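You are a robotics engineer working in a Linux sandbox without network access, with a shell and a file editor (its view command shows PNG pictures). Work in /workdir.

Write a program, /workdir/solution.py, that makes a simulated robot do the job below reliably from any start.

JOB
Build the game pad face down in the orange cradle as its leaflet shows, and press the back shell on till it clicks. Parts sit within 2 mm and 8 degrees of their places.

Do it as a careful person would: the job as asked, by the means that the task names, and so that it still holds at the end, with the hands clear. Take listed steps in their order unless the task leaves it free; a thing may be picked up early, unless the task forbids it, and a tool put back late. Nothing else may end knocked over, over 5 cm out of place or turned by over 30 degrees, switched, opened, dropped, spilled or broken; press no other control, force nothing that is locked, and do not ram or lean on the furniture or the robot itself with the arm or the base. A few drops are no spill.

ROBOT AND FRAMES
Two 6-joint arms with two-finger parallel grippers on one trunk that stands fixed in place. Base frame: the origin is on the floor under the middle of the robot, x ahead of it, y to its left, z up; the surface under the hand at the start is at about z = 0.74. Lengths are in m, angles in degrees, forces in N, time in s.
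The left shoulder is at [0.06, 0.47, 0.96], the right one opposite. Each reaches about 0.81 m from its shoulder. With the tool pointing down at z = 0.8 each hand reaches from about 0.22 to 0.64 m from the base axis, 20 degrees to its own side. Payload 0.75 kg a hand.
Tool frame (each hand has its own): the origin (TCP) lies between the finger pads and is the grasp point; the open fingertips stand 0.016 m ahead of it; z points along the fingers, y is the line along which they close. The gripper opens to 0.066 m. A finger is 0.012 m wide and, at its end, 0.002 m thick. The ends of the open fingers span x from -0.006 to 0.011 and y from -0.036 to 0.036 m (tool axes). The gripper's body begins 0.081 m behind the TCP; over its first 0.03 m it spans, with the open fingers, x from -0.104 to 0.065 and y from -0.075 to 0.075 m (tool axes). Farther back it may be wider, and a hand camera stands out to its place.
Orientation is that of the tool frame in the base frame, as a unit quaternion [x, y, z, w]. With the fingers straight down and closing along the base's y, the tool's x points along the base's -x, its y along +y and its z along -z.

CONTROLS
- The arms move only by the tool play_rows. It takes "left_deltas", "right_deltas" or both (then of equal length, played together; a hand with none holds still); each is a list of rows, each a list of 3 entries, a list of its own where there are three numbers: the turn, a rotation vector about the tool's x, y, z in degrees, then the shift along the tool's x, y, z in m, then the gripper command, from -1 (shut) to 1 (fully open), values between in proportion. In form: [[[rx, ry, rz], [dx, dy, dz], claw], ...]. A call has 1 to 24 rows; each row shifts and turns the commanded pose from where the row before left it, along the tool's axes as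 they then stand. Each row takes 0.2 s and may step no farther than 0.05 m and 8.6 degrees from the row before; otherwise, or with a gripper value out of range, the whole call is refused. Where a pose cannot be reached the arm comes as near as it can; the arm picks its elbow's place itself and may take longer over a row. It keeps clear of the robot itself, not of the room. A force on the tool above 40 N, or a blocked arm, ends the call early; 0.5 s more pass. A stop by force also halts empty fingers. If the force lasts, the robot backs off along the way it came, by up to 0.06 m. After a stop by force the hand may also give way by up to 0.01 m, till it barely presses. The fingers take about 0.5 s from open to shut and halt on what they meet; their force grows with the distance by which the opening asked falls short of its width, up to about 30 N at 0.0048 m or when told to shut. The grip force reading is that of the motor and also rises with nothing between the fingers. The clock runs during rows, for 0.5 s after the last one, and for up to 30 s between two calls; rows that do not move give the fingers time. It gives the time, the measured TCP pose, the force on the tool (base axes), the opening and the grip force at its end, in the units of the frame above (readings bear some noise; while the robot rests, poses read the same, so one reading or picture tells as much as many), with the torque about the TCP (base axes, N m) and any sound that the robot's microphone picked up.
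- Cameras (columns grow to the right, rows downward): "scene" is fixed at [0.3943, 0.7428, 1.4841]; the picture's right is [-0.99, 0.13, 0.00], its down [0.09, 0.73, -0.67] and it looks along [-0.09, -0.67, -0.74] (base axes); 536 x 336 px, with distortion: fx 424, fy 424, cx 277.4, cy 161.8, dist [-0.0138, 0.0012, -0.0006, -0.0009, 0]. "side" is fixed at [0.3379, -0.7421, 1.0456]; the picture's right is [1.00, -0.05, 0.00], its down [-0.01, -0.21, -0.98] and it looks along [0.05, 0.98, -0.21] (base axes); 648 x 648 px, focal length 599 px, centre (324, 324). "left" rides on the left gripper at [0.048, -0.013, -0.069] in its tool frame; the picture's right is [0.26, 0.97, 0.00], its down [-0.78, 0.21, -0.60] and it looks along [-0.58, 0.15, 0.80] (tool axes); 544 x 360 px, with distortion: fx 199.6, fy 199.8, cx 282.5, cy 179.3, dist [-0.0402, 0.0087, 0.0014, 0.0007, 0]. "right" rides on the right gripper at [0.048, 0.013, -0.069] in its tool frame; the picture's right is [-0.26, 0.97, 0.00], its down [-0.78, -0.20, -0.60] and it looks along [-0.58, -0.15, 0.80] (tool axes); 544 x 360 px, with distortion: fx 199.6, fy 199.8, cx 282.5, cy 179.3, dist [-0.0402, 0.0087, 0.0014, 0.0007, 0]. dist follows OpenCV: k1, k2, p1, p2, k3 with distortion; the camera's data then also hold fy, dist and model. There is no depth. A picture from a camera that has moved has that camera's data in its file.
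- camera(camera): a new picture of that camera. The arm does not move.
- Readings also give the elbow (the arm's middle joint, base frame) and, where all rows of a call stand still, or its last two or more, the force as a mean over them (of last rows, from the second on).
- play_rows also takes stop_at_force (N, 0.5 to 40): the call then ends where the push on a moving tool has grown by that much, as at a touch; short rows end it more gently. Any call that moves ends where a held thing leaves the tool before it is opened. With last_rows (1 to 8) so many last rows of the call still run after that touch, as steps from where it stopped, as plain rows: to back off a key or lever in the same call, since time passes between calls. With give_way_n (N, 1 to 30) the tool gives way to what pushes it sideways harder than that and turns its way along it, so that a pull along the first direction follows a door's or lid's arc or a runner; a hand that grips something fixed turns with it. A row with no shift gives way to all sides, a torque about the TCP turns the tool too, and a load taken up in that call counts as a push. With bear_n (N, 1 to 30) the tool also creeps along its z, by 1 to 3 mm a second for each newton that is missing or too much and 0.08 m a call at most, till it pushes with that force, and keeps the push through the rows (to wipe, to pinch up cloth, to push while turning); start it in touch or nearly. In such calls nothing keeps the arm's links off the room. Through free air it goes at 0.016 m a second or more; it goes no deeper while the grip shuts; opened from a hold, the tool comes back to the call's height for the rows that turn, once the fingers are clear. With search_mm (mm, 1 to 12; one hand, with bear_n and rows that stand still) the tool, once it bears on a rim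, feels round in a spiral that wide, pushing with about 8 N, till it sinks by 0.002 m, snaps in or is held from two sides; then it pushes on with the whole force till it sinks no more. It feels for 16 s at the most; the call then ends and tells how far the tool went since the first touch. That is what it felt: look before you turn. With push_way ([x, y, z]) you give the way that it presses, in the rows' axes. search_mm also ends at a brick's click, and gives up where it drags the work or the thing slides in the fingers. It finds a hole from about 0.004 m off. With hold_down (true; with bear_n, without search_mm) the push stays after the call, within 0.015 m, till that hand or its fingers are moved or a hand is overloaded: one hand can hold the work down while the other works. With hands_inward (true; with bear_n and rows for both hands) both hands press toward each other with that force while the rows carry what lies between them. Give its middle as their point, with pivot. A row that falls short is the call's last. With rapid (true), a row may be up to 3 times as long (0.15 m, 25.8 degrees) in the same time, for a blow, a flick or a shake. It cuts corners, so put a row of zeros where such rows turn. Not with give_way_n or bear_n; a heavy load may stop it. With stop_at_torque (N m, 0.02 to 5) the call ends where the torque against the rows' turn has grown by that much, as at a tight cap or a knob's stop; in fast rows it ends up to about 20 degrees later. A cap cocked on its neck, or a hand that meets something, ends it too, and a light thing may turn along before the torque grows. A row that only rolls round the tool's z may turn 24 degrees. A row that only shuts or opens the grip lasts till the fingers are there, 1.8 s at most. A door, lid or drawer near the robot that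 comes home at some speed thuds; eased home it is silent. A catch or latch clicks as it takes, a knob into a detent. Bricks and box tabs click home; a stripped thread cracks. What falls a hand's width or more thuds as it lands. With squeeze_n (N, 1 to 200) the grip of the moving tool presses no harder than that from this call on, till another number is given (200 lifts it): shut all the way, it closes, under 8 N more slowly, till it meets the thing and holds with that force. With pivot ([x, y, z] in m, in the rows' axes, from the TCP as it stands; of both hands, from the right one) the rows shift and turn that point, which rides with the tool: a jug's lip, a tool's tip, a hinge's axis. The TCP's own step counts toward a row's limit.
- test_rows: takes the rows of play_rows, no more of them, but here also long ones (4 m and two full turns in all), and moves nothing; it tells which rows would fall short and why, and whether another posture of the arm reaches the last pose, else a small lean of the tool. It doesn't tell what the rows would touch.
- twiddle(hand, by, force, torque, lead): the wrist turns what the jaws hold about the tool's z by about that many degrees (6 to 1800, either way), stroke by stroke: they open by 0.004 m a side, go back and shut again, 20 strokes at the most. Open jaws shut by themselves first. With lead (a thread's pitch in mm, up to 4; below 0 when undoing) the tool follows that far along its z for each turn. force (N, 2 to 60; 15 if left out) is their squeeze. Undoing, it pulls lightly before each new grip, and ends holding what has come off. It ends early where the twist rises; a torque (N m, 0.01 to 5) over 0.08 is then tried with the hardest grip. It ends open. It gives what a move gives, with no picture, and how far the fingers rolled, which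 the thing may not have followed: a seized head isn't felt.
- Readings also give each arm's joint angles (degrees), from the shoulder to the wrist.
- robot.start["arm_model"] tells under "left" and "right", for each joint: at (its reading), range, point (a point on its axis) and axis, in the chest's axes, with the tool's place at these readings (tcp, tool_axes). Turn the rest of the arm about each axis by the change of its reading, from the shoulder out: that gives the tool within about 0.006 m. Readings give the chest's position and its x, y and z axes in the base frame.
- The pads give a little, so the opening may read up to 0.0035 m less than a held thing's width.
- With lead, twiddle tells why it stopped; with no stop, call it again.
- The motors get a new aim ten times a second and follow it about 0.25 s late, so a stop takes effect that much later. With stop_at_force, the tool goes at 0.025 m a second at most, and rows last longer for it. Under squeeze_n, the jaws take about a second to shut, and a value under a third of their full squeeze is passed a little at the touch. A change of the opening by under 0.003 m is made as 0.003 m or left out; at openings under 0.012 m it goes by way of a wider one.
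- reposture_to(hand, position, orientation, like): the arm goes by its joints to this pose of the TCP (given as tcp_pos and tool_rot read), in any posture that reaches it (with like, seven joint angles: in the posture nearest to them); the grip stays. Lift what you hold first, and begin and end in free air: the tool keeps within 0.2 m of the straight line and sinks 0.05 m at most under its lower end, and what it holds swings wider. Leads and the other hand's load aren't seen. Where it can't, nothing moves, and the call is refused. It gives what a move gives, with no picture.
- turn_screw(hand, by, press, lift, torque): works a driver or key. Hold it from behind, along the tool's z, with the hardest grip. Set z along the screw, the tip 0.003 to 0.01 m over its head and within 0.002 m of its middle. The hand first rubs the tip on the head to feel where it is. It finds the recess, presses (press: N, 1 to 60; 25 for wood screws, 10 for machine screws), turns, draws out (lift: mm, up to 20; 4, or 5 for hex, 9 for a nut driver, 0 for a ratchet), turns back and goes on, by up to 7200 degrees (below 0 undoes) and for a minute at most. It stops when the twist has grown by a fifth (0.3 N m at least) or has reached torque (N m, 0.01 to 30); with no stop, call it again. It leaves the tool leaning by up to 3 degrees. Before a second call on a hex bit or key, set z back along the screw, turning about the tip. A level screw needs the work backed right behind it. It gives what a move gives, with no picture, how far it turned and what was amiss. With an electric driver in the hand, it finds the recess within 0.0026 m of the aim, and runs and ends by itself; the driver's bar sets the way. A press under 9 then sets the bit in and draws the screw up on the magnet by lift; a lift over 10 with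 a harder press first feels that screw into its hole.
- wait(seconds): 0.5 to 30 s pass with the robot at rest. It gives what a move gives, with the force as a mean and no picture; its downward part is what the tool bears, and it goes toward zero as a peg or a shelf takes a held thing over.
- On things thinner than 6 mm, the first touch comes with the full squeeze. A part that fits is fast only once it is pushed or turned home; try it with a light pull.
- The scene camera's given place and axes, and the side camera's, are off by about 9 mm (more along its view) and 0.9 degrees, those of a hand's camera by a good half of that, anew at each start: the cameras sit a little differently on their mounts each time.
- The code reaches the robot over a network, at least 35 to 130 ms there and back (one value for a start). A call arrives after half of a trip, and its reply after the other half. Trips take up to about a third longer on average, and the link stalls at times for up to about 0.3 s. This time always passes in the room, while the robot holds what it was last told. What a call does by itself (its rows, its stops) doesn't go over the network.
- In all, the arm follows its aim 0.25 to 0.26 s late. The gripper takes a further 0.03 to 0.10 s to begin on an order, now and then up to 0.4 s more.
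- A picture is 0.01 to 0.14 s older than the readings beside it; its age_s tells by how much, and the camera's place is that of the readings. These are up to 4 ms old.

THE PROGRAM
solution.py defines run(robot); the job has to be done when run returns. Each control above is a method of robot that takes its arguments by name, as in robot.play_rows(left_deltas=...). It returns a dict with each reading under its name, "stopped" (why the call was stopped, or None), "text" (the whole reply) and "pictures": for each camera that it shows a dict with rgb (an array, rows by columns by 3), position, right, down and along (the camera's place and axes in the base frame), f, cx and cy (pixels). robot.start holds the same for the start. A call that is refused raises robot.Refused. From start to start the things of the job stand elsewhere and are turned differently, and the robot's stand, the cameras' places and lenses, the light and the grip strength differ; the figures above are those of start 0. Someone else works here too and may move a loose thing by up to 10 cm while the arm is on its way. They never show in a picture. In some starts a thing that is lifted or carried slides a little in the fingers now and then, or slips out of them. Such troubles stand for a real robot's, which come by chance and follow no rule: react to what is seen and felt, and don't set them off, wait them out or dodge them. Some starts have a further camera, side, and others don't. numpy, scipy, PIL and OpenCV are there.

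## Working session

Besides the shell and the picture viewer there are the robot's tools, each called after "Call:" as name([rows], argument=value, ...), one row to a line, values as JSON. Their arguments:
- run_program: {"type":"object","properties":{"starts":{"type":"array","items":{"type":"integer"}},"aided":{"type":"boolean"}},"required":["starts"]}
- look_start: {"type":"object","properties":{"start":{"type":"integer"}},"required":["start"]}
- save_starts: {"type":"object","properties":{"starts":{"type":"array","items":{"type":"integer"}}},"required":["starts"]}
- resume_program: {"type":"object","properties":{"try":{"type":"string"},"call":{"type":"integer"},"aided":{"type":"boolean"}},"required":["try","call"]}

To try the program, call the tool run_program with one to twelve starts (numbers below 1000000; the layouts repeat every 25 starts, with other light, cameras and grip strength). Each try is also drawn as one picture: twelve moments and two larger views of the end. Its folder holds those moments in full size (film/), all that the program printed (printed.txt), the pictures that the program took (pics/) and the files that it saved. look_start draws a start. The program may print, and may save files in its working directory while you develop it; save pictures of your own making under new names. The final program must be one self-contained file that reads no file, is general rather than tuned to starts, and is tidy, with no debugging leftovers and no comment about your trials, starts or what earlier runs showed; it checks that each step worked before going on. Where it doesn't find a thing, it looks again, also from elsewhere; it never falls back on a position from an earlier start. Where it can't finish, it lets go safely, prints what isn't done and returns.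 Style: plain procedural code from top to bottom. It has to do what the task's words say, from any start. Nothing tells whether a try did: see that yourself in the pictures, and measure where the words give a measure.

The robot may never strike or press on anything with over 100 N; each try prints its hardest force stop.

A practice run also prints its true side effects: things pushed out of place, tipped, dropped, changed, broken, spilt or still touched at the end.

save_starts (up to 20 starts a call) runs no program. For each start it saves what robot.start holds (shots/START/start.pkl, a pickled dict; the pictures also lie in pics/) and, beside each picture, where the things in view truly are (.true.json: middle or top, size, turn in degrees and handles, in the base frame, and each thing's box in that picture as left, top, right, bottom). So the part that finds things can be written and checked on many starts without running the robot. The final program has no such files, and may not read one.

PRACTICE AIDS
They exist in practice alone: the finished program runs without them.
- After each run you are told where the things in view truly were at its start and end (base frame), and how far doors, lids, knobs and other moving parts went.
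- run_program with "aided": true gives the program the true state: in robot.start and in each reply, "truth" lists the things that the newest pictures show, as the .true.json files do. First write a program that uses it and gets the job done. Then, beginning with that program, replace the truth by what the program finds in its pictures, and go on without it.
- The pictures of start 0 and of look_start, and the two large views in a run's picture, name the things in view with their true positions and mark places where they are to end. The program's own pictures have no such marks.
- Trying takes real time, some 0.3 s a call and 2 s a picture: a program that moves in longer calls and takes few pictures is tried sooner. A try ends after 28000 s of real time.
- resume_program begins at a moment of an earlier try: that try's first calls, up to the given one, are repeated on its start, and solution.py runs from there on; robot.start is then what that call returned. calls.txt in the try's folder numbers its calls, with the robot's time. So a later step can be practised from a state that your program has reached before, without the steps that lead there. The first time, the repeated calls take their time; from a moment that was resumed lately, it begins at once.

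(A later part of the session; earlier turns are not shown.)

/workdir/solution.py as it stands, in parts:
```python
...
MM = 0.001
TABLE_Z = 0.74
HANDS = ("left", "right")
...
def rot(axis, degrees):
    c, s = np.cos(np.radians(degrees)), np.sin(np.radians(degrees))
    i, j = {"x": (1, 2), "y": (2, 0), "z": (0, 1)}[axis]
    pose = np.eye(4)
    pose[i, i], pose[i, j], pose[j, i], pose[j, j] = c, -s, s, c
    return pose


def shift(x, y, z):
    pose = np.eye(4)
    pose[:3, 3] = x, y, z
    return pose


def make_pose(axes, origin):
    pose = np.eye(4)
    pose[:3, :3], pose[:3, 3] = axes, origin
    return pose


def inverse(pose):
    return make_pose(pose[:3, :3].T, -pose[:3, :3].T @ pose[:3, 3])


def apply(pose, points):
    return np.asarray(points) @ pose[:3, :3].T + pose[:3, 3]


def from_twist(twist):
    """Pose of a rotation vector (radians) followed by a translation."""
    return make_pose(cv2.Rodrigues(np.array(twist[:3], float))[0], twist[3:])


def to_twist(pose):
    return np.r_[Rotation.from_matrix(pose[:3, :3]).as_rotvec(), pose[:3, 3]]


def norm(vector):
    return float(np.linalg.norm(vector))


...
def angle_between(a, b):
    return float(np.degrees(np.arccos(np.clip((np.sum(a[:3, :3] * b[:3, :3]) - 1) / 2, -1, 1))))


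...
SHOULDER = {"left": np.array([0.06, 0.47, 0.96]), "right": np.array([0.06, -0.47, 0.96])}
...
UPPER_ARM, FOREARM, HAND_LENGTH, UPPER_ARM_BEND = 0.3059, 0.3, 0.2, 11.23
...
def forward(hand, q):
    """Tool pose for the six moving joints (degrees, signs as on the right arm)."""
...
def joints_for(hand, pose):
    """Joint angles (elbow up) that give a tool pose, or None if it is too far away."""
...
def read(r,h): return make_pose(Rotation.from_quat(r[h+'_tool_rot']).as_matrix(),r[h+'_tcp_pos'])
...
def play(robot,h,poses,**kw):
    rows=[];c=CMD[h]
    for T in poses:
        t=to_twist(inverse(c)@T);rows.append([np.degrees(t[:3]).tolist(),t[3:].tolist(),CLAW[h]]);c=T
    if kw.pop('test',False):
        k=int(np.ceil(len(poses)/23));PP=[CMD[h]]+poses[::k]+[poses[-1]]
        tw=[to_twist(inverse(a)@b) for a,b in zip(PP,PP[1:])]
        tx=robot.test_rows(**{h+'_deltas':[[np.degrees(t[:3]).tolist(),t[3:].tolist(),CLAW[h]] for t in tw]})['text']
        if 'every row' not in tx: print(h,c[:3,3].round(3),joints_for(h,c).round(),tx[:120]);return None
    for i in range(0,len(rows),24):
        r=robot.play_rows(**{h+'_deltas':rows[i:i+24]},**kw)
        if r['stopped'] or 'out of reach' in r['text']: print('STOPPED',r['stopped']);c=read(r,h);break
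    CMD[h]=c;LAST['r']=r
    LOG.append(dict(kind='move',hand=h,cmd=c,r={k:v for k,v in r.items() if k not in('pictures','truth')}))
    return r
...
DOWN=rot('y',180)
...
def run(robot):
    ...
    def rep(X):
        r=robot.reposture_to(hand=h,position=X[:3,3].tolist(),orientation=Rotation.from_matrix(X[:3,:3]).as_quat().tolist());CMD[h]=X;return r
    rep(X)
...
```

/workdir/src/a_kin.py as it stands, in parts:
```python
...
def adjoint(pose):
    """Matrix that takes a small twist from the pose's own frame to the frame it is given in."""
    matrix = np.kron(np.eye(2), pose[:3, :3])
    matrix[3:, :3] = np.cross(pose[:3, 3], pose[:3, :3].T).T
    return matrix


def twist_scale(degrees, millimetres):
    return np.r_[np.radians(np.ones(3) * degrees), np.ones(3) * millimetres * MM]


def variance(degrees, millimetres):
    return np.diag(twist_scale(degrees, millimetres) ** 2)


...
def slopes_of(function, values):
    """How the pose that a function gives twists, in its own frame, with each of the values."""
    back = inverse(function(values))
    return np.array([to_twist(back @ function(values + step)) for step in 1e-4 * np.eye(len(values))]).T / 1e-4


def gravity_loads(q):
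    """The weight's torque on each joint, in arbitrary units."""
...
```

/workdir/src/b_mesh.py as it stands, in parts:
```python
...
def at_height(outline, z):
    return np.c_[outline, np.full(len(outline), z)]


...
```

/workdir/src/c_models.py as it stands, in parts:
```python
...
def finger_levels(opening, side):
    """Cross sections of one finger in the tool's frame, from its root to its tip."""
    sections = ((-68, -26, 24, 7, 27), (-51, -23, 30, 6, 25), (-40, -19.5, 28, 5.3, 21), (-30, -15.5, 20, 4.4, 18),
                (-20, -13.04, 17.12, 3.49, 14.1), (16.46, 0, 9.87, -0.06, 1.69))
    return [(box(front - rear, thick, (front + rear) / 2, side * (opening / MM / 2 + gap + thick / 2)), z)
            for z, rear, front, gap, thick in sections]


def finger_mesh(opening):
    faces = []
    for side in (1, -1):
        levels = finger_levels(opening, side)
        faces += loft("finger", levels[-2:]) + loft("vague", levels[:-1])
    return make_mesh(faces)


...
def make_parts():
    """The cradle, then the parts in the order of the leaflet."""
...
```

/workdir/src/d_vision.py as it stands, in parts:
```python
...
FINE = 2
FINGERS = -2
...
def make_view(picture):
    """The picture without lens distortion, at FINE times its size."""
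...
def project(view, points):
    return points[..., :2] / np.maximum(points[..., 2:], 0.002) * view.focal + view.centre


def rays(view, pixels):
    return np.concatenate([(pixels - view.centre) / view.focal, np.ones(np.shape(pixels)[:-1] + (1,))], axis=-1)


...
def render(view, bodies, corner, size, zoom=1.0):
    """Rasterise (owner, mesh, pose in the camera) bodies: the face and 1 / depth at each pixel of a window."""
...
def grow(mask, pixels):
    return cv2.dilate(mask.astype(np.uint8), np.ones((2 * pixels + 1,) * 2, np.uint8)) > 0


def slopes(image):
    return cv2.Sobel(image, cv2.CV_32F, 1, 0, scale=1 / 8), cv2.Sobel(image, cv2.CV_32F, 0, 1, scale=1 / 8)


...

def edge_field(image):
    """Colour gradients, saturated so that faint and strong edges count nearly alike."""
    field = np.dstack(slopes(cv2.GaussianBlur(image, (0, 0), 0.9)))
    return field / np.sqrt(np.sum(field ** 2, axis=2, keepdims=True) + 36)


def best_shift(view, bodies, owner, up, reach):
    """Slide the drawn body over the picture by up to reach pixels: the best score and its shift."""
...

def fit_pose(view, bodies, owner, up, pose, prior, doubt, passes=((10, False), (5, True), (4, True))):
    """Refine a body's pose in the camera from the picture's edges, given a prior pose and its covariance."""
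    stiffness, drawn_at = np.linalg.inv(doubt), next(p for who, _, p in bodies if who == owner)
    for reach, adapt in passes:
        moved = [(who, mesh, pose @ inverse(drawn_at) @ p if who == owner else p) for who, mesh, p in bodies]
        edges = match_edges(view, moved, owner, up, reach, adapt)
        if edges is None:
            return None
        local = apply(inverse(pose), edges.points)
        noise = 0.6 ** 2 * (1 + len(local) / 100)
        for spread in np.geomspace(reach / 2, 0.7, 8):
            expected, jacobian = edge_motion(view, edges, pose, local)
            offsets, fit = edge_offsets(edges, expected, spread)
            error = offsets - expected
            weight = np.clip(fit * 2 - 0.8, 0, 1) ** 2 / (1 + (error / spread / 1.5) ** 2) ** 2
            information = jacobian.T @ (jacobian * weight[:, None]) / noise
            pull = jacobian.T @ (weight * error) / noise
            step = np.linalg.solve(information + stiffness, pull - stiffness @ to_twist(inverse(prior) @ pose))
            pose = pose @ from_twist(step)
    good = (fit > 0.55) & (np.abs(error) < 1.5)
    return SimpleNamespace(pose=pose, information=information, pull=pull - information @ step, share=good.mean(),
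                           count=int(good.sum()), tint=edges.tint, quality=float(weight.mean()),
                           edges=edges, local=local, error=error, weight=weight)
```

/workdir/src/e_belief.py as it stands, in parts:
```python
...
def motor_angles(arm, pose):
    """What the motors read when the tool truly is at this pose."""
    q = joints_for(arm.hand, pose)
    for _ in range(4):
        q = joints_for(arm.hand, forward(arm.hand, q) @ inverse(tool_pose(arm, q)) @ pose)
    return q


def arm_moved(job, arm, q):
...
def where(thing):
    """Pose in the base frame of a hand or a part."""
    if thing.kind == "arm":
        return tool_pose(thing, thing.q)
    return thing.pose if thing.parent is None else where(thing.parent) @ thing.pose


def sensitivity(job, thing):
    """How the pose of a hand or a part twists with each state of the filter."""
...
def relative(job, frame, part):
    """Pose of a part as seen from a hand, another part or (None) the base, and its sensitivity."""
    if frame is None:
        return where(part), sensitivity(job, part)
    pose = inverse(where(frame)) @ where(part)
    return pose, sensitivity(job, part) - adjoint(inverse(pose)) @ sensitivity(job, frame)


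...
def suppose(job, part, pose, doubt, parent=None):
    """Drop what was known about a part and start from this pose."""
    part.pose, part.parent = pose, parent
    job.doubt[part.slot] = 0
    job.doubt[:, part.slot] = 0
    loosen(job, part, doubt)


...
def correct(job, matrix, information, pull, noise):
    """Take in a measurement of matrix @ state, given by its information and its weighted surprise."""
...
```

```bash
cd /workdir && cat > src/f_seeing.py <<'EOF'

# ---------------------------------------------------------------- finding and following the parts in the pictures

MAP_CORNER, MAP_SIZE = np.array([0.04, -0.6]), np.array([800, 1200])
TARGET = 0


def camera_pose(picture):
    left, _, right = np.linalg.svd(np.c_[picture["right"], picture["down"], picture["along"]])
    return make_pose(left @ right, picture["position"])


def slid(view, pose, pixels, up):
    """The pose moved across the picture by so many pixels, level with where it was."""
    ray = rays(view, project(view, pose[:3, 3]) + pixels)
    return make_pose(pose[:3, :3], ray * (up @ pose[:3, 3]) / (up @ ray))


def calibrate_camera(arm, picture):
    """Learn from the open fingers how the camera sits on the hand, and from the mat how it sees colours."""
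    view, mount = make_view(picture), inverse(forward(arm.hand, arm.q)) @ camera_pose(picture)
    mesh, up, guesses = finger_mesh(arm.opening), -mount[2, :3], []
    for depth in np.arange(-18, 19, 3) * MM:
        pose = shift(0, 0, depth) @ inverse(mount)
        for reach in (60, 16):
            score, pixels = best_shift(view, [(FINGERS, mesh, pose)], FINGERS, up, reach)
            pose = slid(view, pose, pixels, np.array([0, 0, 1]))
        guesses.append((score, pose))
    doubt = adjoint(mount) @ variance(0.4, (4, 4, 8)) @ adjoint(mount).T
    fits = [fit_pose(view, [(FINGERS, mesh, pose)], FINGERS, up, pose, inverse(mount), doubt, WIDE_SEARCH)
            for _, pose in sorted(guesses, key=lambda guess: -guess[0])[:2]]
    fit = max(filter(None, fits), key=lambda fit: fit.quality)
    red, green, blue = view.image.transpose(2, 0, 1)
    mat = view.image[(green > 1.15 * red) & (green > 1.02 * blue) & (green > 60)]
    if fit.quality > arm.eye_quality and len(mat) > 10000:
        arm.eye, arm.eye_quality = fit.pose, fit.quality
        arm.gains = np.float32(PAINT["mat"] / np.median(mat, axis=0))
    note("eye", arm.hand, fit.share, fit.quality, arm.gains)  #dev


def tone(colours):
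    """Colours on a scale on which light and shade count for little."""
    logs = np.log(np.maximum(np.float32(colours), 0) + 12)
    return logs - 0.75 * logs.mean(axis=-1, keepdims=True)


def unlike(view, paint):
    return np.linalg.norm(view.tones - tone(PAINT[paint]), axis=2)


def look(job, arm):
    """A new picture from a hand's camera."""
    picture = job.robot.camera(camera=arm.hand)["pictures"][arm.hand]
    if arm.eye_quality < 0.5 and arm.opening > 0.06 and not load_of(job, arm):
        calibrate_camera(arm, picture)
    view = make_view(picture)
    view.image *= arm.gains
    view.arm, view.fingers = arm, (FINGERS, finger_mesh(arm.opening), arm.eye)
    view.tones = tone(cv2.GaussianBlur(view.image, (0, 0), 1.2)[::FINE, ::FINE])
    view.hidden = grow(render(view, [view.fingers], np.zeros(2), view.size, 1 / FINE).face > 0, 3)
    view.mat = (unlike(view, "mat") < 0.14) & ~view.hidden
    return view


def load_of(job, arm):
    return next((part for part in job.parts if part.parent is arm), None)


def world_in(view):
    """Pose of the base frame in the camera."""
    return view.arm.eye @ inverse(where(view.arm))


def note_bare_mat(job, view):
    """Mark on the map where this picture shows nothing but mat."""
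    pose = world_in(view) @ shift(*MAP_CORNER, TABLE_Z)
    lens = np.array([[view.focal, 0, view.centre[0]], [0, view.focal, view.centre[1]], [0, 0, FINE]])
    to_picture = lens @ np.c_[pose[:3, 1] * MM, pose[:3, 0] * MM, pose[:3, 3]]
    steep = rays(view, FINE * np.indices(view.mat.shape)[::-1].transpose(1, 2, 0)) @ pose[:3, 2] < -0.45
    job.bare |= cv2.warpPerspective(np.uint8(view.mat & steep), to_picture, job.bare.shape[::-1],
                                    flags=cv2.WARP_INVERSE_MAP | cv2.INTER_NEAREST) > 0


def scenery(job, view, part, pose):
    """The bodies to draw for a part at this pose in the camera: itself, the fingers and its neighbours."""
    def cone(thing, at):
        distance = norm(at[:3, 3])
        return at[:3, 3] / distance, np.arcsin(min(1, (norm(thing.size) / 2 + 0.012) / distance))

    bodies, camera = [(TARGET, part.mesh, pose), view.fingers], world_in(view)
    axis, width = cone(part, pose)
    for other in job.parts:
        if other is not part and other.pose is not None:
            at = camera @ where(other)
            other_axis, other_width = cone(other, at)
            if axis @ other_axis > np.cos(width + other_width):
                bodies.append((TARGET + 1, other.mesh, at))
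    return bodies


def believable(fit):
    return fit is not None and fit.share > 0.55 and fit.count >= 10 and fit.tint < 0.16


def take_in(job, view, part, fit):
    pose, matrix = relative(job, view.arm, part)
    surprise = to_twist(inverse(view.arm.eye @ pose) @ fit.pose)
    correct(job, matrix, fit.information, fit.information @ surprise + fit.pull,
            variance(0.08, 0.7 * norm(fit.pose[:3, 3])))


def track(job, view, part):
    """Fit a part near where it is expected, and correct the filter by it. False if it isn't seen there."""
    pose, matrix = relative(job, view.arm, part)
    pose, up = view.arm.eye @ pose, world_in(view)[:3, 2]
    if pose[2, 3] < 0.02:
        return False
    doubt = 4 * matrix @ job.doubt @ matrix.T + variance(0.5, 0.5)
    bodies = scenery(job, view, part, pose)
    reach = np.clip(np.sqrt(np.trace(doubt[3:, 3:])) * view.focal / pose[2, 3], 8, 80)
    guess = slid(view, pose, best_shift(view, bodies, TARGET, up, reach)[1], up) if reach > 14 else pose
    fit = fit_pose(view, bodies, TARGET, up, guess, pose, doubt, WIDE_SEARCH if reach > 14 else CLOSE_SEARCH)
    note_fit("track", job, view, part, fit, pose)  #dev
    if not believable(fit):
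        return False
    surprise = to_twist(inverse(pose) @ fit.pose)
    if surprise @ np.linalg.solve(doubt, surprise) > 12:
        return False
    take_in(job, view, part, fit)
    return True


def patches(job, view, part):
    """Patches on the mat of a part's colour and about its size, the likeliest first, as poses on the table."""
    distance, colour = unlike(view, part.paint), tone(PAINT[part.paint])
    known = [(TARGET, other.mesh, world_in(view) @ where(other)) for other in job.parts
             if other is not part and other.pose is not None and not part.upset]
    taken = grow(render(view, known, np.zeros(2), view.size, 1 / FINE).face > 0, 1)
    mask = (distance < unlike(view, "mat")) & (distance < 0.2 + 0.4 * norm(colour - colour.mean()))
    count, labels, stats, _ = cv2.connectedComponentsWithStats(np.uint8(mask & ~view.hidden & ~taken))
    camera, found = inverse(world_in(view)), []
    for label in 1 + np.flatnonzero(stats[1:, cv2.CC_STAT_AREA] >= 10):
        blob = labels == label
        ways = rays(view, FINE * np.argwhere(blob)[:, ::-1]) @ camera[:3, :3].T
        if ways[:, 2].max() > -0.15:
            continue
        points = camera[:2, 3] + ways[:, :2] * (TABLE_Z + 0.01 - camera[2, 3]) / ways[:, 2:]
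        (x, y), sides, angle = cv2.minAreaRect(np.float32(points))
        misfit = norm(np.log((np.sort(sides) + 0.004) / (np.sort(part.size[:2]) + 0.004)))
        if misfit < 0.7 and 0.17 < x < 0.76 and abs(y) < 0.52:
            rim = grow(blob, 5) & ~grow(blob, 2) & ~view.hidden
            surround = np.sum((view.mat | taken)[rim]) / (rim.sum() + 1)
            if surround > 0.3:
                pose = shift(x, y, TABLE_Z) @ rot("z", angle + 90 * (sides[1] > sides[0]))
                found.append((misfit + 3 * np.median(distance[blob]) - surround, pose))
    return [pose for _, pose in sorted(found, key=lambda entry: entry[0])]


def resting_poses(part):
    """The ways a part may lie at a spot, as (pose over the spot, doubt in the spot's axes)."""
    period = 360 // part.turns
    if part.kind == "key":
        turns = range(0, period, 15)
    else:
        turns = [base + extra for base in range(0, period, 90 if part.kind == "pad" else 180) for extra in (-7, 0, 7)]
    if part.kind not in ("pad", "board"):
        return [(rot("z", turn), variance((0.05, 0.05, 15), (15, 15, 0.05))) for turn in turns]
    leans = [("x", 0), ("x", 16), ("x", -16)] + [("y", 16), ("y", -16)] * (part.kind == "pad")
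    return [(shift(0, 0, 0.006) @ rot("z", turn) @ rot(*lean), variance((8, 8, 15), (15, 15, 4)))
            for turn in turns for lean in leans]


def recognise(job, view, part, spot):
    """Try each way the part may lie at a spot on the table, and adopt the best if the picture bears it out."""
    camera, hand = world_in(view), sensitivity(job, view.arm)
    up, others, guesses = camera[:3, 2], scenery(job, view, part, camera @ spot)[1:], []
    if (camera @ spot)[2, 3] < 0.03:
        return False
    reach = (0.008 + 0.15 * part.size[0]) * view.focal / (camera @ spot)[2, 3]
    for resting, doubt in resting_poses(part):
        pose, turn = camera @ spot @ resting, adjoint(inverse(resting))
        score, pixels = best_shift(view, [(TARGET, part.mesh, pose)] + others, TARGET, up, reach)
        guesses.append((score, slid(view, pose, pixels, up), turn @ doubt @ turn.T))
    best = None
    for _, pose, doubt in sorted(guesses, key=lambda guess: -guess[0])[:3]:
        sway = adjoint(inverse(pose) @ view.arm.eye) @ hand
        fit = fit_pose(view, [(TARGET, part.mesh, pose)] + others, TARGET, up, pose, pose,
                       doubt + sway @ job.doubt @ sway.T, WIDE_SEARCH)
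        note_fit("recognise", job, view, part, fit, pose)  #dev
        if believable(fit) and (best is None or fit.quality > best[0].quality):
            best = fit, pose, doubt
    if best is None:
        return False
    fit, pose, doubt = best
    suppose(job, part, inverse(camera) @ pose, doubt)
    take_in(job, view, part, fit)
    part.sure = norm(fit.pose[:3, 3]) < 0.19
    return True


def discover(job, view, part):
    """Look for a part anywhere in a picture, except where it was twice sought in vain."""
    spots = [spot for spot in patches(job, view, part)
             if sum(norm(spot[:2, 3] - place) < 0.02 for place in part.missed) < 2]
    return any(recognise(job, view, part, spot) for spot in spots[:3])

EOF
python - <<'EOF'
s=open('src/d_vision.py').read()
s=s.replace("prior, doubt, passes=((10, False), (5, True), (4, True))):","prior, doubt, passes):")
s=s.replace('''def edge_field(image):''','''CLOSE_SEARCH = ((10, False), (5, True))
WIDE_SEARCH = ((16, False), (8, True), (5, True))


def edge_field(image):''')
s=s.replace('''quality=float(weight.mean()),
                           edges=edges, local=local, error=error, weight=weight)''','''quality=float(weight.mean()))''')
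open('src/d_vision.py','w').write(s)
EOF
cat > src/g_moving.py <<'EOF'

# ---------------------------------------------------------------- what the hands must keep clear of

STAND_FRONT, STAND_TOP = 0.175, 0.835


def hand_points(opening):
    """Points on the fingers and on the gripper's body, with its cameras, in the tool's frame."""
    points = [[(x, y, -73) for x in (-35, 0, 35) for y in np.linspace(-78, 78, 7)],
              [(x, y, z) for x, z in ((66, -73), (52, -62), (-70, -84), (-106, -92), (-106, -150), (0, -200))
               for y in (-25, 0, 25)]]
    for side in (1, -1):
        rings = [at_height(*level) for level in finger_levels(opening, side)]
        rings += [rings[-1] + share * (rings[-2] - rings[-1]) for share in (0.1, 0.2, 0.35, 0.5, 0.75)]
        points += rings + [(ring + np.roll(ring, 1, axis=0))[::2] / 2 for ring in rings]
    return np.vstack(points) * MM


def cells(points):
    return tuple(np.clip(np.rint((points[:, :2] - MAP_CORNER) / MM), 0, MAP_SIZE - 1).astype(int).T)


def height_map(job, without=None):
    """How high the robot's stand and the known parts reach over each square millimetre."""
    heights = np.full(MAP_SIZE, TABLE_Z, np.float32)
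    heights[:int((STAND_FRONT - MAP_CORNER[0]) / MM)] = STAND_TOP
    lens = SimpleNamespace(focal=10 / MM, centre=np.array([110, 110]))
    for part in job.parts:
        if part.pose is not None and part is not without:
            row, column = np.clip(np.ravel(cells(where(part)[None, :3, 3])), 110, MAP_SIZE - 110)
            above = shift(*(MAP_CORNER + (row * MM, column * MM)), TABLE_Z + 10) @ rot("z", -90) @ DOWN
            near = render(lens, [(TARGET, part.mesh, inverse(above) @ where(part))], np.zeros(2), (220, 220)).near
            window = heights[row - 110:row + 110, column - 110:column + 110]
            np.maximum(window, TABLE_Z + 10 - 1 / np.maximum(near, 0.1), out=window)
    return heights


def widened(heights, millimetres):
    return cv2.dilate(heights, np.ones((2 * millimetres + 1,) * 2, np.uint8))


def clearance(heights, points):
    return float(np.min(points[:, 2] - heights[cells(points)]))


# ---------------------------------------------------------------- moving the arms

# A joint stays put until its command leads it by sag + friction. Per joint (degrees): a constant, the sag per
# load, the friction, and the friction per load. These are refined with every move.
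LEAD = np.array([[0, 0, 0.22, 0], [0, -1.2, 0.2, 0.5], [0, -1.2, 0.15, 0.4],
                 [0, -8, 0.17, 0], [0, -8, 0.2, 0], [0, 0, 0.27, 0]], float)
LEAD_DOUBT = np.array([[0.05, 0, 0.1, 0], [0.2, 0.3, 0.1, 0.2], [0.2, 0.4, 0.1, 0.2],
                       [0.2, 6, 0.1, 2], [0.2, 6, 0.1, 2], [0.1, 0, 0.1, 0]])
COMMAND_SCATTER = twist_scale(0.15, 0.45)
SCATTER_SAMPLES = np.random.default_rng(0).standard_normal((400, 12))
JOINT_CHOICES = np.array(list(product((0, 1), repeat=6)))[1:]
PARK = {"left": shift(0.3, 0.42, 1.0) @ DOWN, "right": shift(0.3, -0.42, 1.0) @ DOWN}


def read_pose(reply, hand):
    return make_pose(Rotation.from_quat(reply[hand + "_tool_rot"]).as_matrix(), reply[hand + "_tcp_pos"])


def take_readings(job, reply):
    job.reply = reply
    for arm in job.arms:
        arm_moved(job, arm, joints_for(arm.hand, read_pose(reply, arm.hand)))
        arm.opening = reply[arm.hand + "_gripper_width"]


def row_between(start, end, claw):
    step = to_twist(inverse(start) @ end)
    return [np.degrees(step[:3]).round(2).tolist(), step[3:].round(4).tolist(), claw]


def play(job, arm, poses, **options):
    """Take the arm's command through these poses. False if the robot cut the move short."""
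    rows = []
    for pose in poses:
        while True:
            step = to_twist(inverse(arm.command) @ pose)
            pieces = np.ceil(max(np.degrees(norm(step[:3])) / 8.5, norm(step[3:]) / 0.049, 1))
            rows.append(row_between(np.eye(4), from_twist(step / pieces), arm.claw))
            arm.command = arm.command @ from_twist(np.r_[np.radians(rows[-1][0]), rows[-1][1]])
            if pieces == 1:
                break
    for first in range(0, len(rows), 24):
        take_readings(job, job.robot.play_rows(**{arm.hand + "_deltas": rows[first:first + 24]}, **options))
        job.heard += job.reply["text"]
        if job.reply["stopped"] or "out of reach" in job.reply["text"]:
            note("STOP", job.reply["stopped"], job.reply["text"][:200])  #dev
            arm.command, arm.in_step = forward(arm.hand, arm.q + friction(arm, arm.q)[0]), False
            return False
    return True


def friction(arm, q):
    """For each joint the lead of the command at which it hangs slack, and the further lead at which it moves."""
    loads = gravity_loads(q)
    return arm.lead[:, 0] + arm.lead[:, 1] * loads, np.maximum(arm.lead[:, 2] + arm.lead[:, 3] * np.abs(loads), 0.05)


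def joint_slopes(arm, q):
    return slopes_of(lambda angles: forward(arm.hand, angles), q)


def learn_friction(arm, step):
    """Refine the arm's leads from where it has come to rest after a move that ended with this step."""
    loads, way = gravity_loads(arm.q), np.sign(step)
    terms = np.c_[np.ones(6), loads, way, way * np.abs(loads)]
    scatter = np.sum((np.linalg.inv(joint_slopes(arm, arm.q)) * COMMAND_SCATTER) ** 2, axis=1) + 0.05 ** 2
    arm.lead_doubt[:, 0, 0] += (0.015 + 0.01 * min(norm(step), 10)) ** 2
    arm.lead_doubt[:, 2, 2] += 0.005 ** 2
    shared = np.einsum("jab,jb->ja", arm.lead_doubt, terms)
    gain = shared / (np.sum(shared * terms, axis=1) + scatter * (1 + 4 * scatter / (step ** 2 + 1e-9)))[:, None]
    miss = joints_for(arm.hand, arm.command) - arm.q - np.sum(terms * arm.lead, axis=1)
    note_lead(arm, step, miss)  #dev
    arm.lead += gain * np.clip(miss, -0.8, 0.8)[:, None]
    arm.lead_doubt -= gain[:, :, None] * shared[:, None, :]


def get_in_step(job, arm):
    """In free air, give the arm an absolute command, so that the program knows what it is aiming at."""
    pose = forward(arm.hand, arm.q + friction(arm, arm.q)[0])
    try:
        take_readings(job, job.robot.reposture_to(hand=arm.hand, position=pose[:3, 3].tolist(),
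                                                  orientation=Rotation.from_matrix(pose[:3, :3]).as_quat().tolist()))
    except job.robot.Refused:
        return
    arm.command, arm.in_step = pose, True


def set_jaws(job, arm, opening, squeeze=200):
    arm.claw = float(np.clip(opening / 0.033 - 1, -1, 1))
    play(job, arm, [arm.command], squeeze_n=squeeze)


def route(job, arm, goal, margin):
    """Tool poses, a row apart, that lead to the goal with this margin over everything on the way."""
    load, start = load_of(job, arm), where(arm)
    heights, points = widened(height_map(job, load), 12), hand_points(arm.opening)
    if load:
        points = np.vstack([points, apply(load.pose, np.vstack([load.mesh.start, load.mesh.middle]))])
    angles = np.linspace(joints_for(arm.hand, start), joints_for(arm.hand, goal), 41)
    wrists = np.linspace(apply(start, (0, 0, -HAND_LENGTH)), apply(goal, (0, 0, -HAND_LENGTH)), 41)
    poses = [make_pose(forward(arm.hand, q)[:3, :3], wrist) @ shift(0, 0, HAND_LENGTH) for q, wrist in zip(angles, wrists)]
    places = np.array([pose[:2, 3] for pose in poses])
    needed = np.array([max(0, margin - clearance(heights, apply(pose, points))) for pose in poses])
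    lifts = np.max(needed - 0.5 * np.linalg.norm(places - places[:, None], axis=2), axis=1)
    poses = ([shift(0, 0, lift) @ start for lift in np.arange(0, lifts[0], 0.002)]
             + [shift(0, 0, lift) @ pose for lift, pose in zip(lifts, poses)]
             + [shift(0, 0, lift) @ goal for lift in np.arange(0, lifts[-1], 0.002)[::-1]])
    effort = np.cumsum([0] + [max(angle_between(a, b) / 7.5, norm(a[:3, 3] - b[:3, 3]) / 0.035, 1e-6)
                              for a, b in zip(poses, poses[1:])])
    pace = np.cumsum([0.25, 0.6] + [1] * int(np.ceil(max(effort[-1] - 1.7, 0))) + [0.6, 0.25])
    stops = np.minimum(np.interp(pace / pace[-1] * effort[-1], effort, np.arange(len(poses))), len(poses) - 1.000001)
    return [poses[int(stop)] @ from_twist(stop % 1 * to_twist(inverse(poses[int(stop)]) @ poses[int(stop) + 1]))
            for stop in stops]


def travel(job, arm, goal):
    """Move through free air to a tool pose, after parking the other arm. False if it doesn't get there."""
    for other in job.arms:
        if other is not arm and not other.parked and goal is not PARK[arm.hand]:
            travel(job, other, PARK[other.hand])
    for margin in (0.02, 0.045):
        if not arm.in_step:
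            low = clearance(height_map(job, load_of(job, arm)), apply(where(arm), hand_points(arm.opening)))
            if low < 0.04:
                play(job, arm, [shift(0, 0, lift) @ arm.command for lift in (0.01, 0.025, 0.04)])
            get_in_step(job, arm)
        path = np.array([arm.q] + [motor_angles(arm, pose) for pose in route(job, arm, goal, margin)])
        commands = []
        for q, step in zip(path[1:], np.diff(path, axis=0)):
            slack, band = friction(arm, q)
            commands.append(forward(arm.hand, q + slack + band * np.tanh(step / 0.05)))
        arrived = play(job, arm, commands + commands[-1:])
        arm.parked = arrived and goal is PARK[arm.hand]
        if arrived:
            learn_friction(arm, 2 * (path[-1] - path[-2]))
            return True
    return False


def make_gauge(frame, degrees, millimetres):
    """Matrix that gives a twist of the tool a length over 1 where this frame in it strays by more than these."""
    return adjoint(inverse(frame)) / twist_scale(degrees, millimetres)[:, None]


def nudge(job, arm, goal, gauge, touching=False):
    """One short, straight move. Each command scatters a little, so it drives just those joints that give the
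    best chance of ending within the gauge, and leaves the others to be held by their friction."""
    wanted = motor_angles(arm, goal)
    slopes, (slack, band) = joint_slopes(arm, wanted), friction(arm, wanted)
    effect = gauge @ slopes
    error = effect @ (arm.q - wanted)
    steps = -(np.linalg.pinv(effect * JOINT_CHOICES[:, None], 1e-9) @ error) * JOINT_CHOICES
    scatter = (SCATTER_SAMPLES[:, :6] * COMMAND_SCATTER) @ np.linalg.inv(slopes).T + SCATTER_SAMPLES[:, 6:] * 0.035
    pushes = (steps + np.sign(steps) * band)[:, None] + scatter
    misses = np.sum((error + (pushes - np.clip(pushes, -band, band)) @ effect.T) ** 2, axis=2)
    step = steps[np.argmax(np.mean((misses < 1) + 0.3 / (1 + misses), axis=1))]
    length = max(norm(slopes[3:] @ step) / 0.012, np.degrees(norm(slopes[:3] @ step)) / 4)
    shares = np.sin(np.linspace(0, np.pi / 2, int(1.5 * length) + 2)) if length > 0.25 else [1]
    start = arm.q + slack + np.sign(step) * band
    moved = play(job, arm, [forward(arm.hand, start + share * step) for share in shares])
    if moved and not touching:
        learn_friction(arm, step)
    note("  nudge", step, "miss", gauge @ to_twist(inverse(goal) @ where(arm)))  #dev
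    return moved


def settle(job, arm, goal, gauge, tries):
    """Nudge the tool until it is at the goal, as near as the gauge asks."""
    for left in range(tries, -1, -1):
        if norm(gauge @ to_twist(inverse(goal) @ where(arm))) < 1 + 0.5 * (1 - left / tries) ** 2:
            return True
        if not left or not nudge(job, arm, goal, gauge):
            return False

EOF
cat > exp/devhooks.py <<'EOF'


import pickle as _pickle, time as _time, os as _os, traceback as _tb
np.set_printoptions(precision=2, suppress=True, linewidth=200)
DEV = SimpleNamespace(calls=[], notes=[], leads=[], fits=[], replay=False, hook=None, job=None)
_U = np.array([57.296] * 3 + [1e3] * 3)
def note(*a):
    s = f"[{len(DEV.calls)}] " + " ".join(f"{x:.2f}" if isinstance(x, (float, np.floating)) else str(x) for x in a)
    DEV.notes.append(s)
def note_fit(what, job, view, part, fit, pose):
    if DEV.hook: DEV.hook(what, job, view, part, fit, pose)
    if fit is None: return note("  " + what, part.name, "none")
    note("  " + what, part.name, f"s{fit.share:.2f} q{fit.quality:.2f} n{fit.count} t{fit.tint:.2f} d{norm(fit.pose[:3, 3]):.2f}", to_twist(inverse(pose) @ fit.pose) * _U)
    DEV.fits.append(dict(call=len(DEV.calls), what=what, name=part.name, hand=view.arm.hand, q=view.arm.q, eye=view.arm.eye, held=getattr(load_of(job, view.arm), 'name', None), fit=vars(fit)))
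def note_lead(arm, step, miss):
    DEV.leads.append((arm.hand, arm.q, joints_for(arm.hand, arm.command), step, miss, len(DEV.calls)))
class _Rec:
    def __init__(s, robot): s.r = robot; s.start = robot.start; s.Refused = robot.Refused
    def __getattr__(s, name):
        def f(**kw):
            try: r = getattr(s.r, name)(**kw)
            except s.r.Refused as e:
                DEV.calls.append((name, kw, str(e))); note("REFUSED", name, e); raise
            c = dict(r)
            if c.get('pictures'): c['pictures'] = {k: {**p, 'rgb': cv2.imencode('.png', p['rgb'])[1]} for k, p in c['pictures'].items()}
            DEV.calls.append((name, kw, c))
            odd = [l for l in r.get('text', '').split('\n') if name != 'camera' and 'every row' not in l and not l.startswith(('time_s', 'left', 'right', 'chest'))]
            if odd: note("TEXT", name, " | ".join(odd)[:300])
            return r
        return f
_run = run
def run(robot):
    t = _time.time(); c = _time.process_time()
    try: _run(_Rec(robot))
    except Exception:
        note(_tb.format_exc()); raise
    finally:
        if not DEV.replay:
            note("real", _time.time() - t, "cpu", _time.process_time() - c)
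            open('notes.txt', 'w').write("\n".join(DEV.notes) + "\n")
            _pickle.dump(dict(start=dict(robot.start), calls=DEV.calls, leads=DEV.leads, fits=DEV.fits), open('log.pkl', 'wb'))
EOF
cat > tools/build.py <<'EOF'
import glob,sys,re
def build(final=False,extra=()):
    s="\n\n".join(open(f).read().strip('\n')+"\n" for f in sorted(glob.glob('/workdir/src/*.py'))+list(extra))
    if final: return "".join(l for l in s.splitlines(True) if not l.rstrip().endswith('#dev'))
    return s+open('/workdir/exp/devhooks.py').read()
if __name__=='__main__':
    s=build('final' in sys.argv,[a for a in sys.argv[1:] if a.endswith('.py')]);compile(s,'solution.py','exec')
    open('/workdir/solution.py','w').write(s);print(s.count('\n'),'lines')
EOF
cat > src/i_job.py <<'EOF'

# ---------------------------------------------------------------- the job

def begin(robot):
    """Set up the two arms, the parts and the filter."""
    arms, parts = [], make_parts()
    for index, hand in enumerate(HANDS):
        reading = read_pose(robot.start, hand)
        arms.append(SimpleNamespace(
            kind="arm", hand=hand, slot=len(ARM_DOUBT) * index + np.arange(len(ARM_DOUBT)),
            errors=np.zeros(len(ARM_DOUBT)), q=joints_for(hand, reading), command=reading, in_step=False,
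            parked=False, opening=robot.start[hand + "_gripper_width"], claw=1.0, eye_quality=-1.0,
            lead=LEAD.copy(), lead_doubt=np.array([np.diag(row ** 2) for row in LEAD_DOUBT])))
        calibrate_camera(arms[-1], robot.start["pictures"][hand])
    for index, part in enumerate(parts):
        part.slot = 2 * len(ARM_DOUBT) + 6 * index + np.arange(6)
    return SimpleNamespace(robot=robot, reply=robot.start, heard="", arms=arms, parts=parts, cradle=parts[0],
                           shell=parts[1], bare=np.zeros(MAP_SIZE, bool),
                           doubt=np.diag(np.r_[ARM_DOUBT, ARM_DOUBT, np.zeros(6 * len(parts))] ** 2))


def survey_from(job, arm, x, y, z, lean):
    side = np.sign(SHOULDER[arm.hand][1])
    arm.claw = 1.0
    travel(job, arm, shift(x, y * side, z) @ rot("y", lean) @ rot("z", -15 * side) @ DOWN)
    view = look(job, arm)
    for part in sorted(job.parts, key=lambda part: (part.pose is None, -part.size[0])):
        if part.pose is None:
            discover(job, view, part)
        else:
            track(job, view, part)
    note_bare_mat(job, view)


def run(robot):
    job = begin(robot)
    DEV.job = job  #dev
    for arm in job.arms[::-1]:
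        for spot in ((0.33, 0.15, 1.0, 15), (0.39, 0.2, 1.0, 12), (0.44, 0.12, 1.0, 8), (0.48, 0.2, 1.0, -5)):
            survey_from(job, arm, *spot)
EOF
python tools/build.py
```

```text
1188 lines
```

Call:
run_program(starts=[2])

```text
start 2: the program ran to its end; ended at 35 s after 20 calls; force stops 0; side effects: none; picture: runs/011_start2/film.png
truly, at the start (base frame, m): front shell middle [0.391, 0.059, 0.752], turned -91.0 degrees; direction key middle [0.294, 0.199, 0.747], turned 86.0 degrees; pad button middle [0.283, -0.276, 0.747], turned -124.0 degrees; pad button middle [0.571, -0.028, 0.747], turned 9.0 degrees; pad button middle [0.332, 0.135, 0.747], turned -47.0 degrees; pad button middle [0.547, 0.04, 0.747], turned 56.0 degrees; menu key middle [0.496, 0.182, 0.747], turned -68.0 degrees; menu key middle [0.367, 0.17, 0.747], turned 17.0 degrees; direction contact pad middle [0.278, 0.1, 0.75], turned -80.0 degrees; button contact pad middle [0.261, 0.032, 0.75], turned -102.0 degrees; menu contact pad middle [0.323, 0.041, 0.742], turned -94.0 degrees; pad circuit board middle [0.278, -0.161, 0.753], turned -95.0 degrees; back shell middle [0.362, -0.204, 0.748], turned -85.0 degrees; clock oscillator middle [0.415, -0.375, 0.751], turned -90.0 degrees; pink cloth middle [0.466, 0.383, 0.759], its own corners [[0.438, 0.344, 0.741], [0.393, 0.415, 0.76], [0.396, 0.357, 0.757], [0.597, 0.319, 0.757]], 23% lying open; program chip middle [0.47, -0.375, 0.749], turned -90.0 degrees
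truly, at the end (base frame, m): front shell middle [0.391, 0.059, 0.752], turned -91.0 degrees; direction key middle [0.294, 0.199, 0.747], turned 86.0 degrees; pad button middle [0.283, -0.276, 0.747], turned -124.0 degrees; pad button middle [0.571, -0.028, 0.747], turned 9.0 degrees; pad button middle [0.332, 0.135, 0.747], turned -47.0 degrees; pad button middle [0.547, 0.04, 0.747], turned 56.0 degrees; menu key middle [0.496, 0.182, 0.747], turned -68.0 degrees; menu key middle [0.367, 0.17, 0.747], turned 17.0 degrees; direction contact pad middle [0.278, 0.1, 0.75], turned -80.0 degrees; button contact pad middle [0.261, 0.032, 0.75], turned -102.0 degrees; menu contact pad middle [0.323, 0.041, 0.742], turned -94.0 degrees; pad circuit board middle [0.278, -0.161, 0.753], turned -95.0 degrees; back shell middle [0.362, -0.204, 0.748], turned -85.0 degrees; relay middle [0.415, -0.44, 0.758], turned -90.0 degrees; memory module middle [0.36, -0.535, 0.757], turned -90.0 degrees; clock oscillator middle [0.415, -0.375, 0.751], turned -90.0 degrees
```

```bash
cd /workdir && cut -c1-150 runs/011_start2/notes.txt | grep -v none | head -120
```

```text
[0] eye left 1.00 0.86 [0.92 0.97 1.03]
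[0] eye right 0.96 0.81 [0.85 0.88 0.92]
[5]   recognise cradle s0.96 q0.71 n350 t0.02 d0.39 [-0.52 -1.22  0.77 -0.68  1.96  4.72]
[5]   recognise cradle s0.96 q0.71 n348 t0.02 d0.39 [-0.57 -1.2  -6.21 -0.38  4.18  4.79]
[5]   recognise cradle s0.96 q0.71 n347 t0.02 d0.39 [-0.37 -1.22  7.75 -0.76 10.41  4.8 ]
[5]   recognise front shell s0.26 q0.14 n244 t0.08 d0.34 [ 0.7   0.54 -2.01 -2.47  0.65  4.15]
[5]   recognise front shell s0.21 q0.10 n184 t0.08 d0.35 [-0.37 -0.33 -1.89 -3.82 -1.58  2.52]
[5]   recognise front shell s0.26 q0.14 n240 t0.08 d0.34 [ 0.62  0.61  4.98 -2.69 -1.35  4.14]
[5]   recognise back shell s1.00 q0.76 n228 t0.02 d0.35 [ 0.2   0.13 -0.06 -0.55 -0.76  1.23]
[5]   recognise back shell s1.00 q0.76 n230 t0.02 d0.35 [ 0.25  0.09 -7.05 -0.3   6.26  1.25]
[5]   recognise back shell s1.00 q0.75 n229 t0.02 d0.35 [ 0.19  0.16  6.94 -0.17  4.28  1.24]
[5]   recognise direction contact pad s0.94 q0.68 n237 t0.01 d0.41 [ 0.16 -2.12  0.38 -2.69  0.43  3.49]
[5]   recognise direction contact pad s0.94 q0.69 n237 t0.01 d0.41 [ 0.05 -2.16 -6.6  -2.57  0.74  3.42]
[5]   recognise direction contact pad s0.94 q0.69 n235 t0.01 d0.41 [ 0.29 -2.11  7.36 -2.76  0.11  3.53]
[5]   recognise button contact pad s0.93 q0.69 n238 t0.02 d0.38 [ 0.01  2.24 -0.11  1.88  0.43  3.23]
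[5]   recognise button contact pad s0.94 q0.68 n240 t0.02 d0.38 [15.82  3.25 -6.6   1.39  0.53  3.23]
[5]   recognise button contact pad s0.94 q0.68 n240 t0.02 d0.38 [  0.1  -13.61  -0.14   2.22   0.66   3.87]
[5]   recognise menu contact pad s1.00 q0.86 n129 t0.05 d0.38 [-0.05 -0.02  1.46 -1.28 -0.02 -1.88]
[5]   recognise menu contact pad s1.00 q0.85 n129 t0.05 d0.38 [-0.01 -0.05 -5.59 -1.17  0.12 -1.71]
[5]   recognise menu contact pad s1.00 q0.85 n129 t0.05 d0.38 [-15.12   0.12   1.33  -0.87  -1.91  -1.47]
[5]   recognise direction key s0.99 q0.76 n77 t0.02 d0.49 [-0.07 -0.03 13.5   1.08 -0.98  0.46]
[5]   recognise direction key s0.99 q0.77 n77 t0.02 d0.49 [ 0.07 -0.1  -0.83  0.87  0.71  0.74]
[5]   recognise direction key s0.97 q0.77 n75 t0.02 d0.49 [  0.07  -0.1  -15.38  -0.08  -0.7    0.65]
[5]   recognise first menu key s0.65 q0.55 n22 t0.12 d0.36 [ 0.01  0.01 -0.41  0.57  0.07  0.08]
[5]   recognise first menu key s0.58 q0.39 n21 t0.12 d0.36 [-0.01 -0.01 -5.8  -0.48 -1.37  0.05]
[5]   recognise first menu key s0.61 q0.44 n22 t0.12 d0.36 [-0.   -0.   -3.51  0.52  0.83 -0.01]
[5]   recognise teal button s1.00 q0.75 n27 t0.02 d0.45 [-0.01 -0.01  3.46 -0.65  0.83  0.  ]
[5]   recognise white button s0.81 q0.26 n35 t0.03 d0.44 [  0.05  -0.04 -25.24  -1.08   0.1    0.31]
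[5]   recognise purple button s1.00 q0.78 n30 t0.04 d0.46 [-0.    0.    7.76 -0.75  0.3  -0.03]
[7]   track cradle s1.00 q0.69 n268 t0.03 d0.38 [-0.11 -0.1   0.26 -3.74  0.89 -1.18]
[7]   track back shell s0.91 q0.40 n210 t0.02 d0.34 [-0.05 -0.08 -0.13 -0.89  0.16  0.83]
[7]   track direction contact pad s0.95 q0.63 n220 t0.01 d0.45 [-0.61 -0.09 -0.53  0.6  -0.55 -1.23]
[7]   track button contact pad s0.91 q0.67 n135 t0.02 d0.41 [ 0.17 -0.61 -0.06  0.3   0.6   1.  ]
[7]   track menu contact pad s0.99 q0.79 n152 t0.06 d0.41 [-0.4   0.57  0.52 -0.9   0.3  -1.62]
[7]   track first menu key s0.50 q0.36 n19 t0.10 d0.35 [ 0.04  0.04 -1.83  0.17 -0.58  0.08]
[7]   track teal button s1.00 q0.74 n26 t0.02 d0.44 [-0.   -0.14  6.39 -0.08  0.9  -0.06]
[7]   track white button s0.70 q0.23 n35 t0.03 d0.48 [  0.29  -0.19 -12.36   0.24   0.73   1.54]
[7]   recognise front shell s0.91 q0.62 n882 t0.03 d0.43 [ 0.03  0.11 -0.11 -0.25 -0.24  0.36]
[7]   recognise front shell s0.92 q0.62 n895 t0.03 d0.43 [ 0.03  0.12  6.86 -0.66  4.2   0.35]
[7]   recognise front shell s0.91 q0.62 n896 t0.03 d0.43 [ 0.02  0.11 -7.12 -0.66 -6.28  0.36]
[7]   recognise second menu key s1.00 q0.72 n45 t0.05 d0.50 [-0.01  0.    6.37  0.67  0.69  0.07]
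[7]   recognise second menu key s1.00 q0.71 n44 t0.05 d0.50 [-0.02 -0.   -7.52  0.8   0.51  0.08]
[7]   recognise second menu key s1.00 q0.73 n44 t0.04 d0.50 [-0.01  0.01 20.98  0.47  0.8   0.05]
[9]   track cradle s0.96 q0.63 n472 t0.04 d0.35 [ 0.19 -0.24 -0.03  0.87 -0.82 -2.11]
[9]   track front shell s0.85 q0.59 n1025 t0.04 d0.38 [ 0.3   0.47 -0.   -0.59  0.33 -0.32]
[9]   track back shell s0.96 q0.42 n263 t0.02 d0.35 [ 0.32 -0.05  0.09 -0.03 -0.29  1.64]
[9]   track menu contact pad s1.00 q0.94 n46 t0.04 d0.38 [ 0.53 -0.26 -0.4  -0.41 -0.11  0.16]
[9]   track second menu key s0.98 q0.72 n50 t0.03 d0.45 [-0.35  0.17 -1.42  0.19  0.24  0.19]
[9]   track teal button s1.00 q0.68 n30 t0.02 d0.39 [-0.08 -0.18 -0.65 -0.52 -0.21  0.04]
[9]   track white button s0.79 q0.49 n19 t0.03 d0.43 [-0.29 -0.07  8.25  0.83 -0.12  0.04]
[11]   track cradle s0.99 q0.71 n608 t0.04 d0.35 [-0.51  0.35  0.23 -1.74  1.07 -0.57]
[11]   track teal button s1.00 q0.70 n35 t0.02 d0.40 [-0.13 -0.25  2.6   0.07  0.09  0.03]
[11]   track purple button s1.00 q0.75 n41 t0.03 d0.42 [-0.13 -0.3   5.72 -0.5   0.55  0.1 ]
[14]   track cradle s0.84 q0.59 n194 t0.02 d0.43 [ -0.     0.68   1.81  -3.03 -10.89  -3.34]
[14]   track front shell s0.92 q0.63 n606 t0.03 d0.36 [-0.45 -0.34 -0.27 -2.11 -2.34  5.65]
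[14]   track back shell s1.00 q0.82 n41 t0.02 d0.49 [-0.14  0.44  0.23 -0.35  0.11  2.54]
[14]   track direction contact pad s0.90 q0.65 n214 t0.01 d0.33 [ 0.51  0.24 -0.15  0.04  0.34  3.2 ]
[14]   track button contact pad s0.89 q0.63 n214 t0.02 d0.35 [-0.43 -1.16  0.04 -0.86 -0.53  0.25]
[14]   track menu contact pad s0.92 q0.69 n94 t0.04 d0.35 [ 0.13  0.18 -0.06 -0.4  -0.03 -0.67]
[14]   track direction key s0.96 q0.82 n54 t0.02 d0.33 [ 0.18 -0.7   0.25 -0.51  0.35  3.31]
[14]   track second menu key s1.00 q0.86 n26 t0.01 d0.34 [-0.11 -0.01 -0.14  0.22  0.5   0.35]
[14]   track teal button s1.00 q0.84 n28 t0.01 d0.46 [-0.19 -0.05 -1.08 -0.42 -0.21  0.57]
[14]   track white button s1.00 q0.52 n24 t0.02 d0.33 [ 0.1  -0.06 -6.69 -0.38 -0.25  0.26]
[14]   track purple button s1.00 q0.76 n28 t0.03 d0.43 [-0.16 -0.01 -4.64 -0.75 -0.28 -0.05]
[14]   recognise circuit board s0.88 q0.44 n343 t0.05 d0.45 [ 0.48  0.04  0.32 -0.49 -0.25  1.26]
[14]   recognise circuit board s0.87 q0.44 n336 t0.05 d0.45 [-15.23   0.06   0.34  -0.95  -1.19   1.6 ]
[14]   recognise circuit board s0.86 q0.44 n337 t0.05 d0.45 [16.24 -0.04  0.31 -1.29  0.67  1.35]
[14]   recognise orange button s0.83 q0.40 n20 t0.14 d0.39 [ 0.01  0.   -8.36  0.99  0.21  0.04]
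[16]   track front shell s0.94 q0.64 n802 t0.04 d0.36 [ 0.05 -0.03 -0.03  2.62  1.11 -0.66]
[16]   track back shell s0.99 q0.74 n209 t0.02 d0.52 [-0.49  0.41  0.61 -0.6  -0.9   0.32]
[16]   track circuit board s0.90 q0.53 n200 t0.04 d0.49 [-0.56  0.22 -0.32 -0.51 -0.73  0.12]
[16]   track direction contact pad s0.89 q0.63 n215 t0.01 d0.35 [-0.28  0.7  -0.06  0.08 -0.22  0.44]
[16]   track button contact pad s0.90 q0.68 n129 t0.02 d0.38 [-0.06 -1.58 -0.   -0.47 -0.14  0.7 ]
[16]   track menu contact pad s0.97 q0.73 n149 t0.04 d0.37 [ 0.39  0.13 -0.    0.11 -0.   -0.12]
[16]   track direction key s0.78 q0.60 n54 t0.02 d0.34 [ 0.29 -0.32 -0.26 -0.12 -0.14  1.82]
[16]   track second menu key s1.00 q0.97 n29 t0.08 d0.34 [-0.06 -0.01  0.1  -0.07  0.41  0.05]
[16]   track orange button s0.79 q0.40 n22 t0.13 d0.36 [  0.05  -0.01 -33.93  -0.11  -0.26   0.03]
[16]   track white button s1.00 q0.55 n29 t0.03 d0.34 [ 0.06 -0.02 -7.42 -0.42 -0.13  0.23]
[16]   track purple button s1.00 q0.72 n31 t0.03 d0.41 [-0.2  -0.12 -6.35 -1.25  0.1  -0.39]
[18]   track cradle s0.97 q0.64 n536 t0.03 d0.38 [-0.26 -0.05  0.22 -1.31 -0.75 -0.48]
[18]   track front shell s0.97 q0.67 n1066 t0.05 d0.34 [ 0.09 -0.28 -0.06 -0.25 -0.09  0.34]
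[18]   track back shell s1.00 q0.73 n257 t0.02 d0.46 [-0.81 -0.42 -0.13 -0.41  0.29  0.18]
[18]   track menu contact pad s1.00 q0.91 n30 t0.04 d0.35 [ 0.09 -0.07  0.05 -0.05 -0.27  0.24]
[18]   track second menu key s1.00 q0.93 n36 t0.07 d0.34 [-0.   -0.02  0.07 -0.29 -0.47  0.38]
[18]   track orange button s0.68 q0.38 n19 t0.14 d0.35 [ 0.06 -0.06 -1.23 -0.28 -0.21  0.16]
[18]   track teal button s1.00 q0.77 n18 t0.02 d0.40 [-0.17 -0.03  1.25 -0.28  0.06 -0.06]
[18]   track purple button s1.00 q0.76 n28 t0.03 d0.37 [-0.05  0.01 -1.06 -0.31  0.02 -0.12]
[20]   track cradle s0.96 q0.68 n682 t0.03 d0.42 [ 0.18 -0.09  0.05 -0.95  0.25 -1.42]
[20]   track orange button s0.62 q0.29 n21 t0.14 d0.33 [ 0.    0.01  1.68 -0.12  1.42  0.61]
[20]   track teal button s1.00 q0.81 n40 t0.02 d0.41 [-0.23 -0.03 -4.17 -0.61 -0.27  0.07]
[20]   track purple button s0.97 q0.62 n39 t0.03 d0.37 [-0.24 -0.15 -0.59 -0.24  0.16  0.14]
[20] real 30.18 cpu 10.08
```

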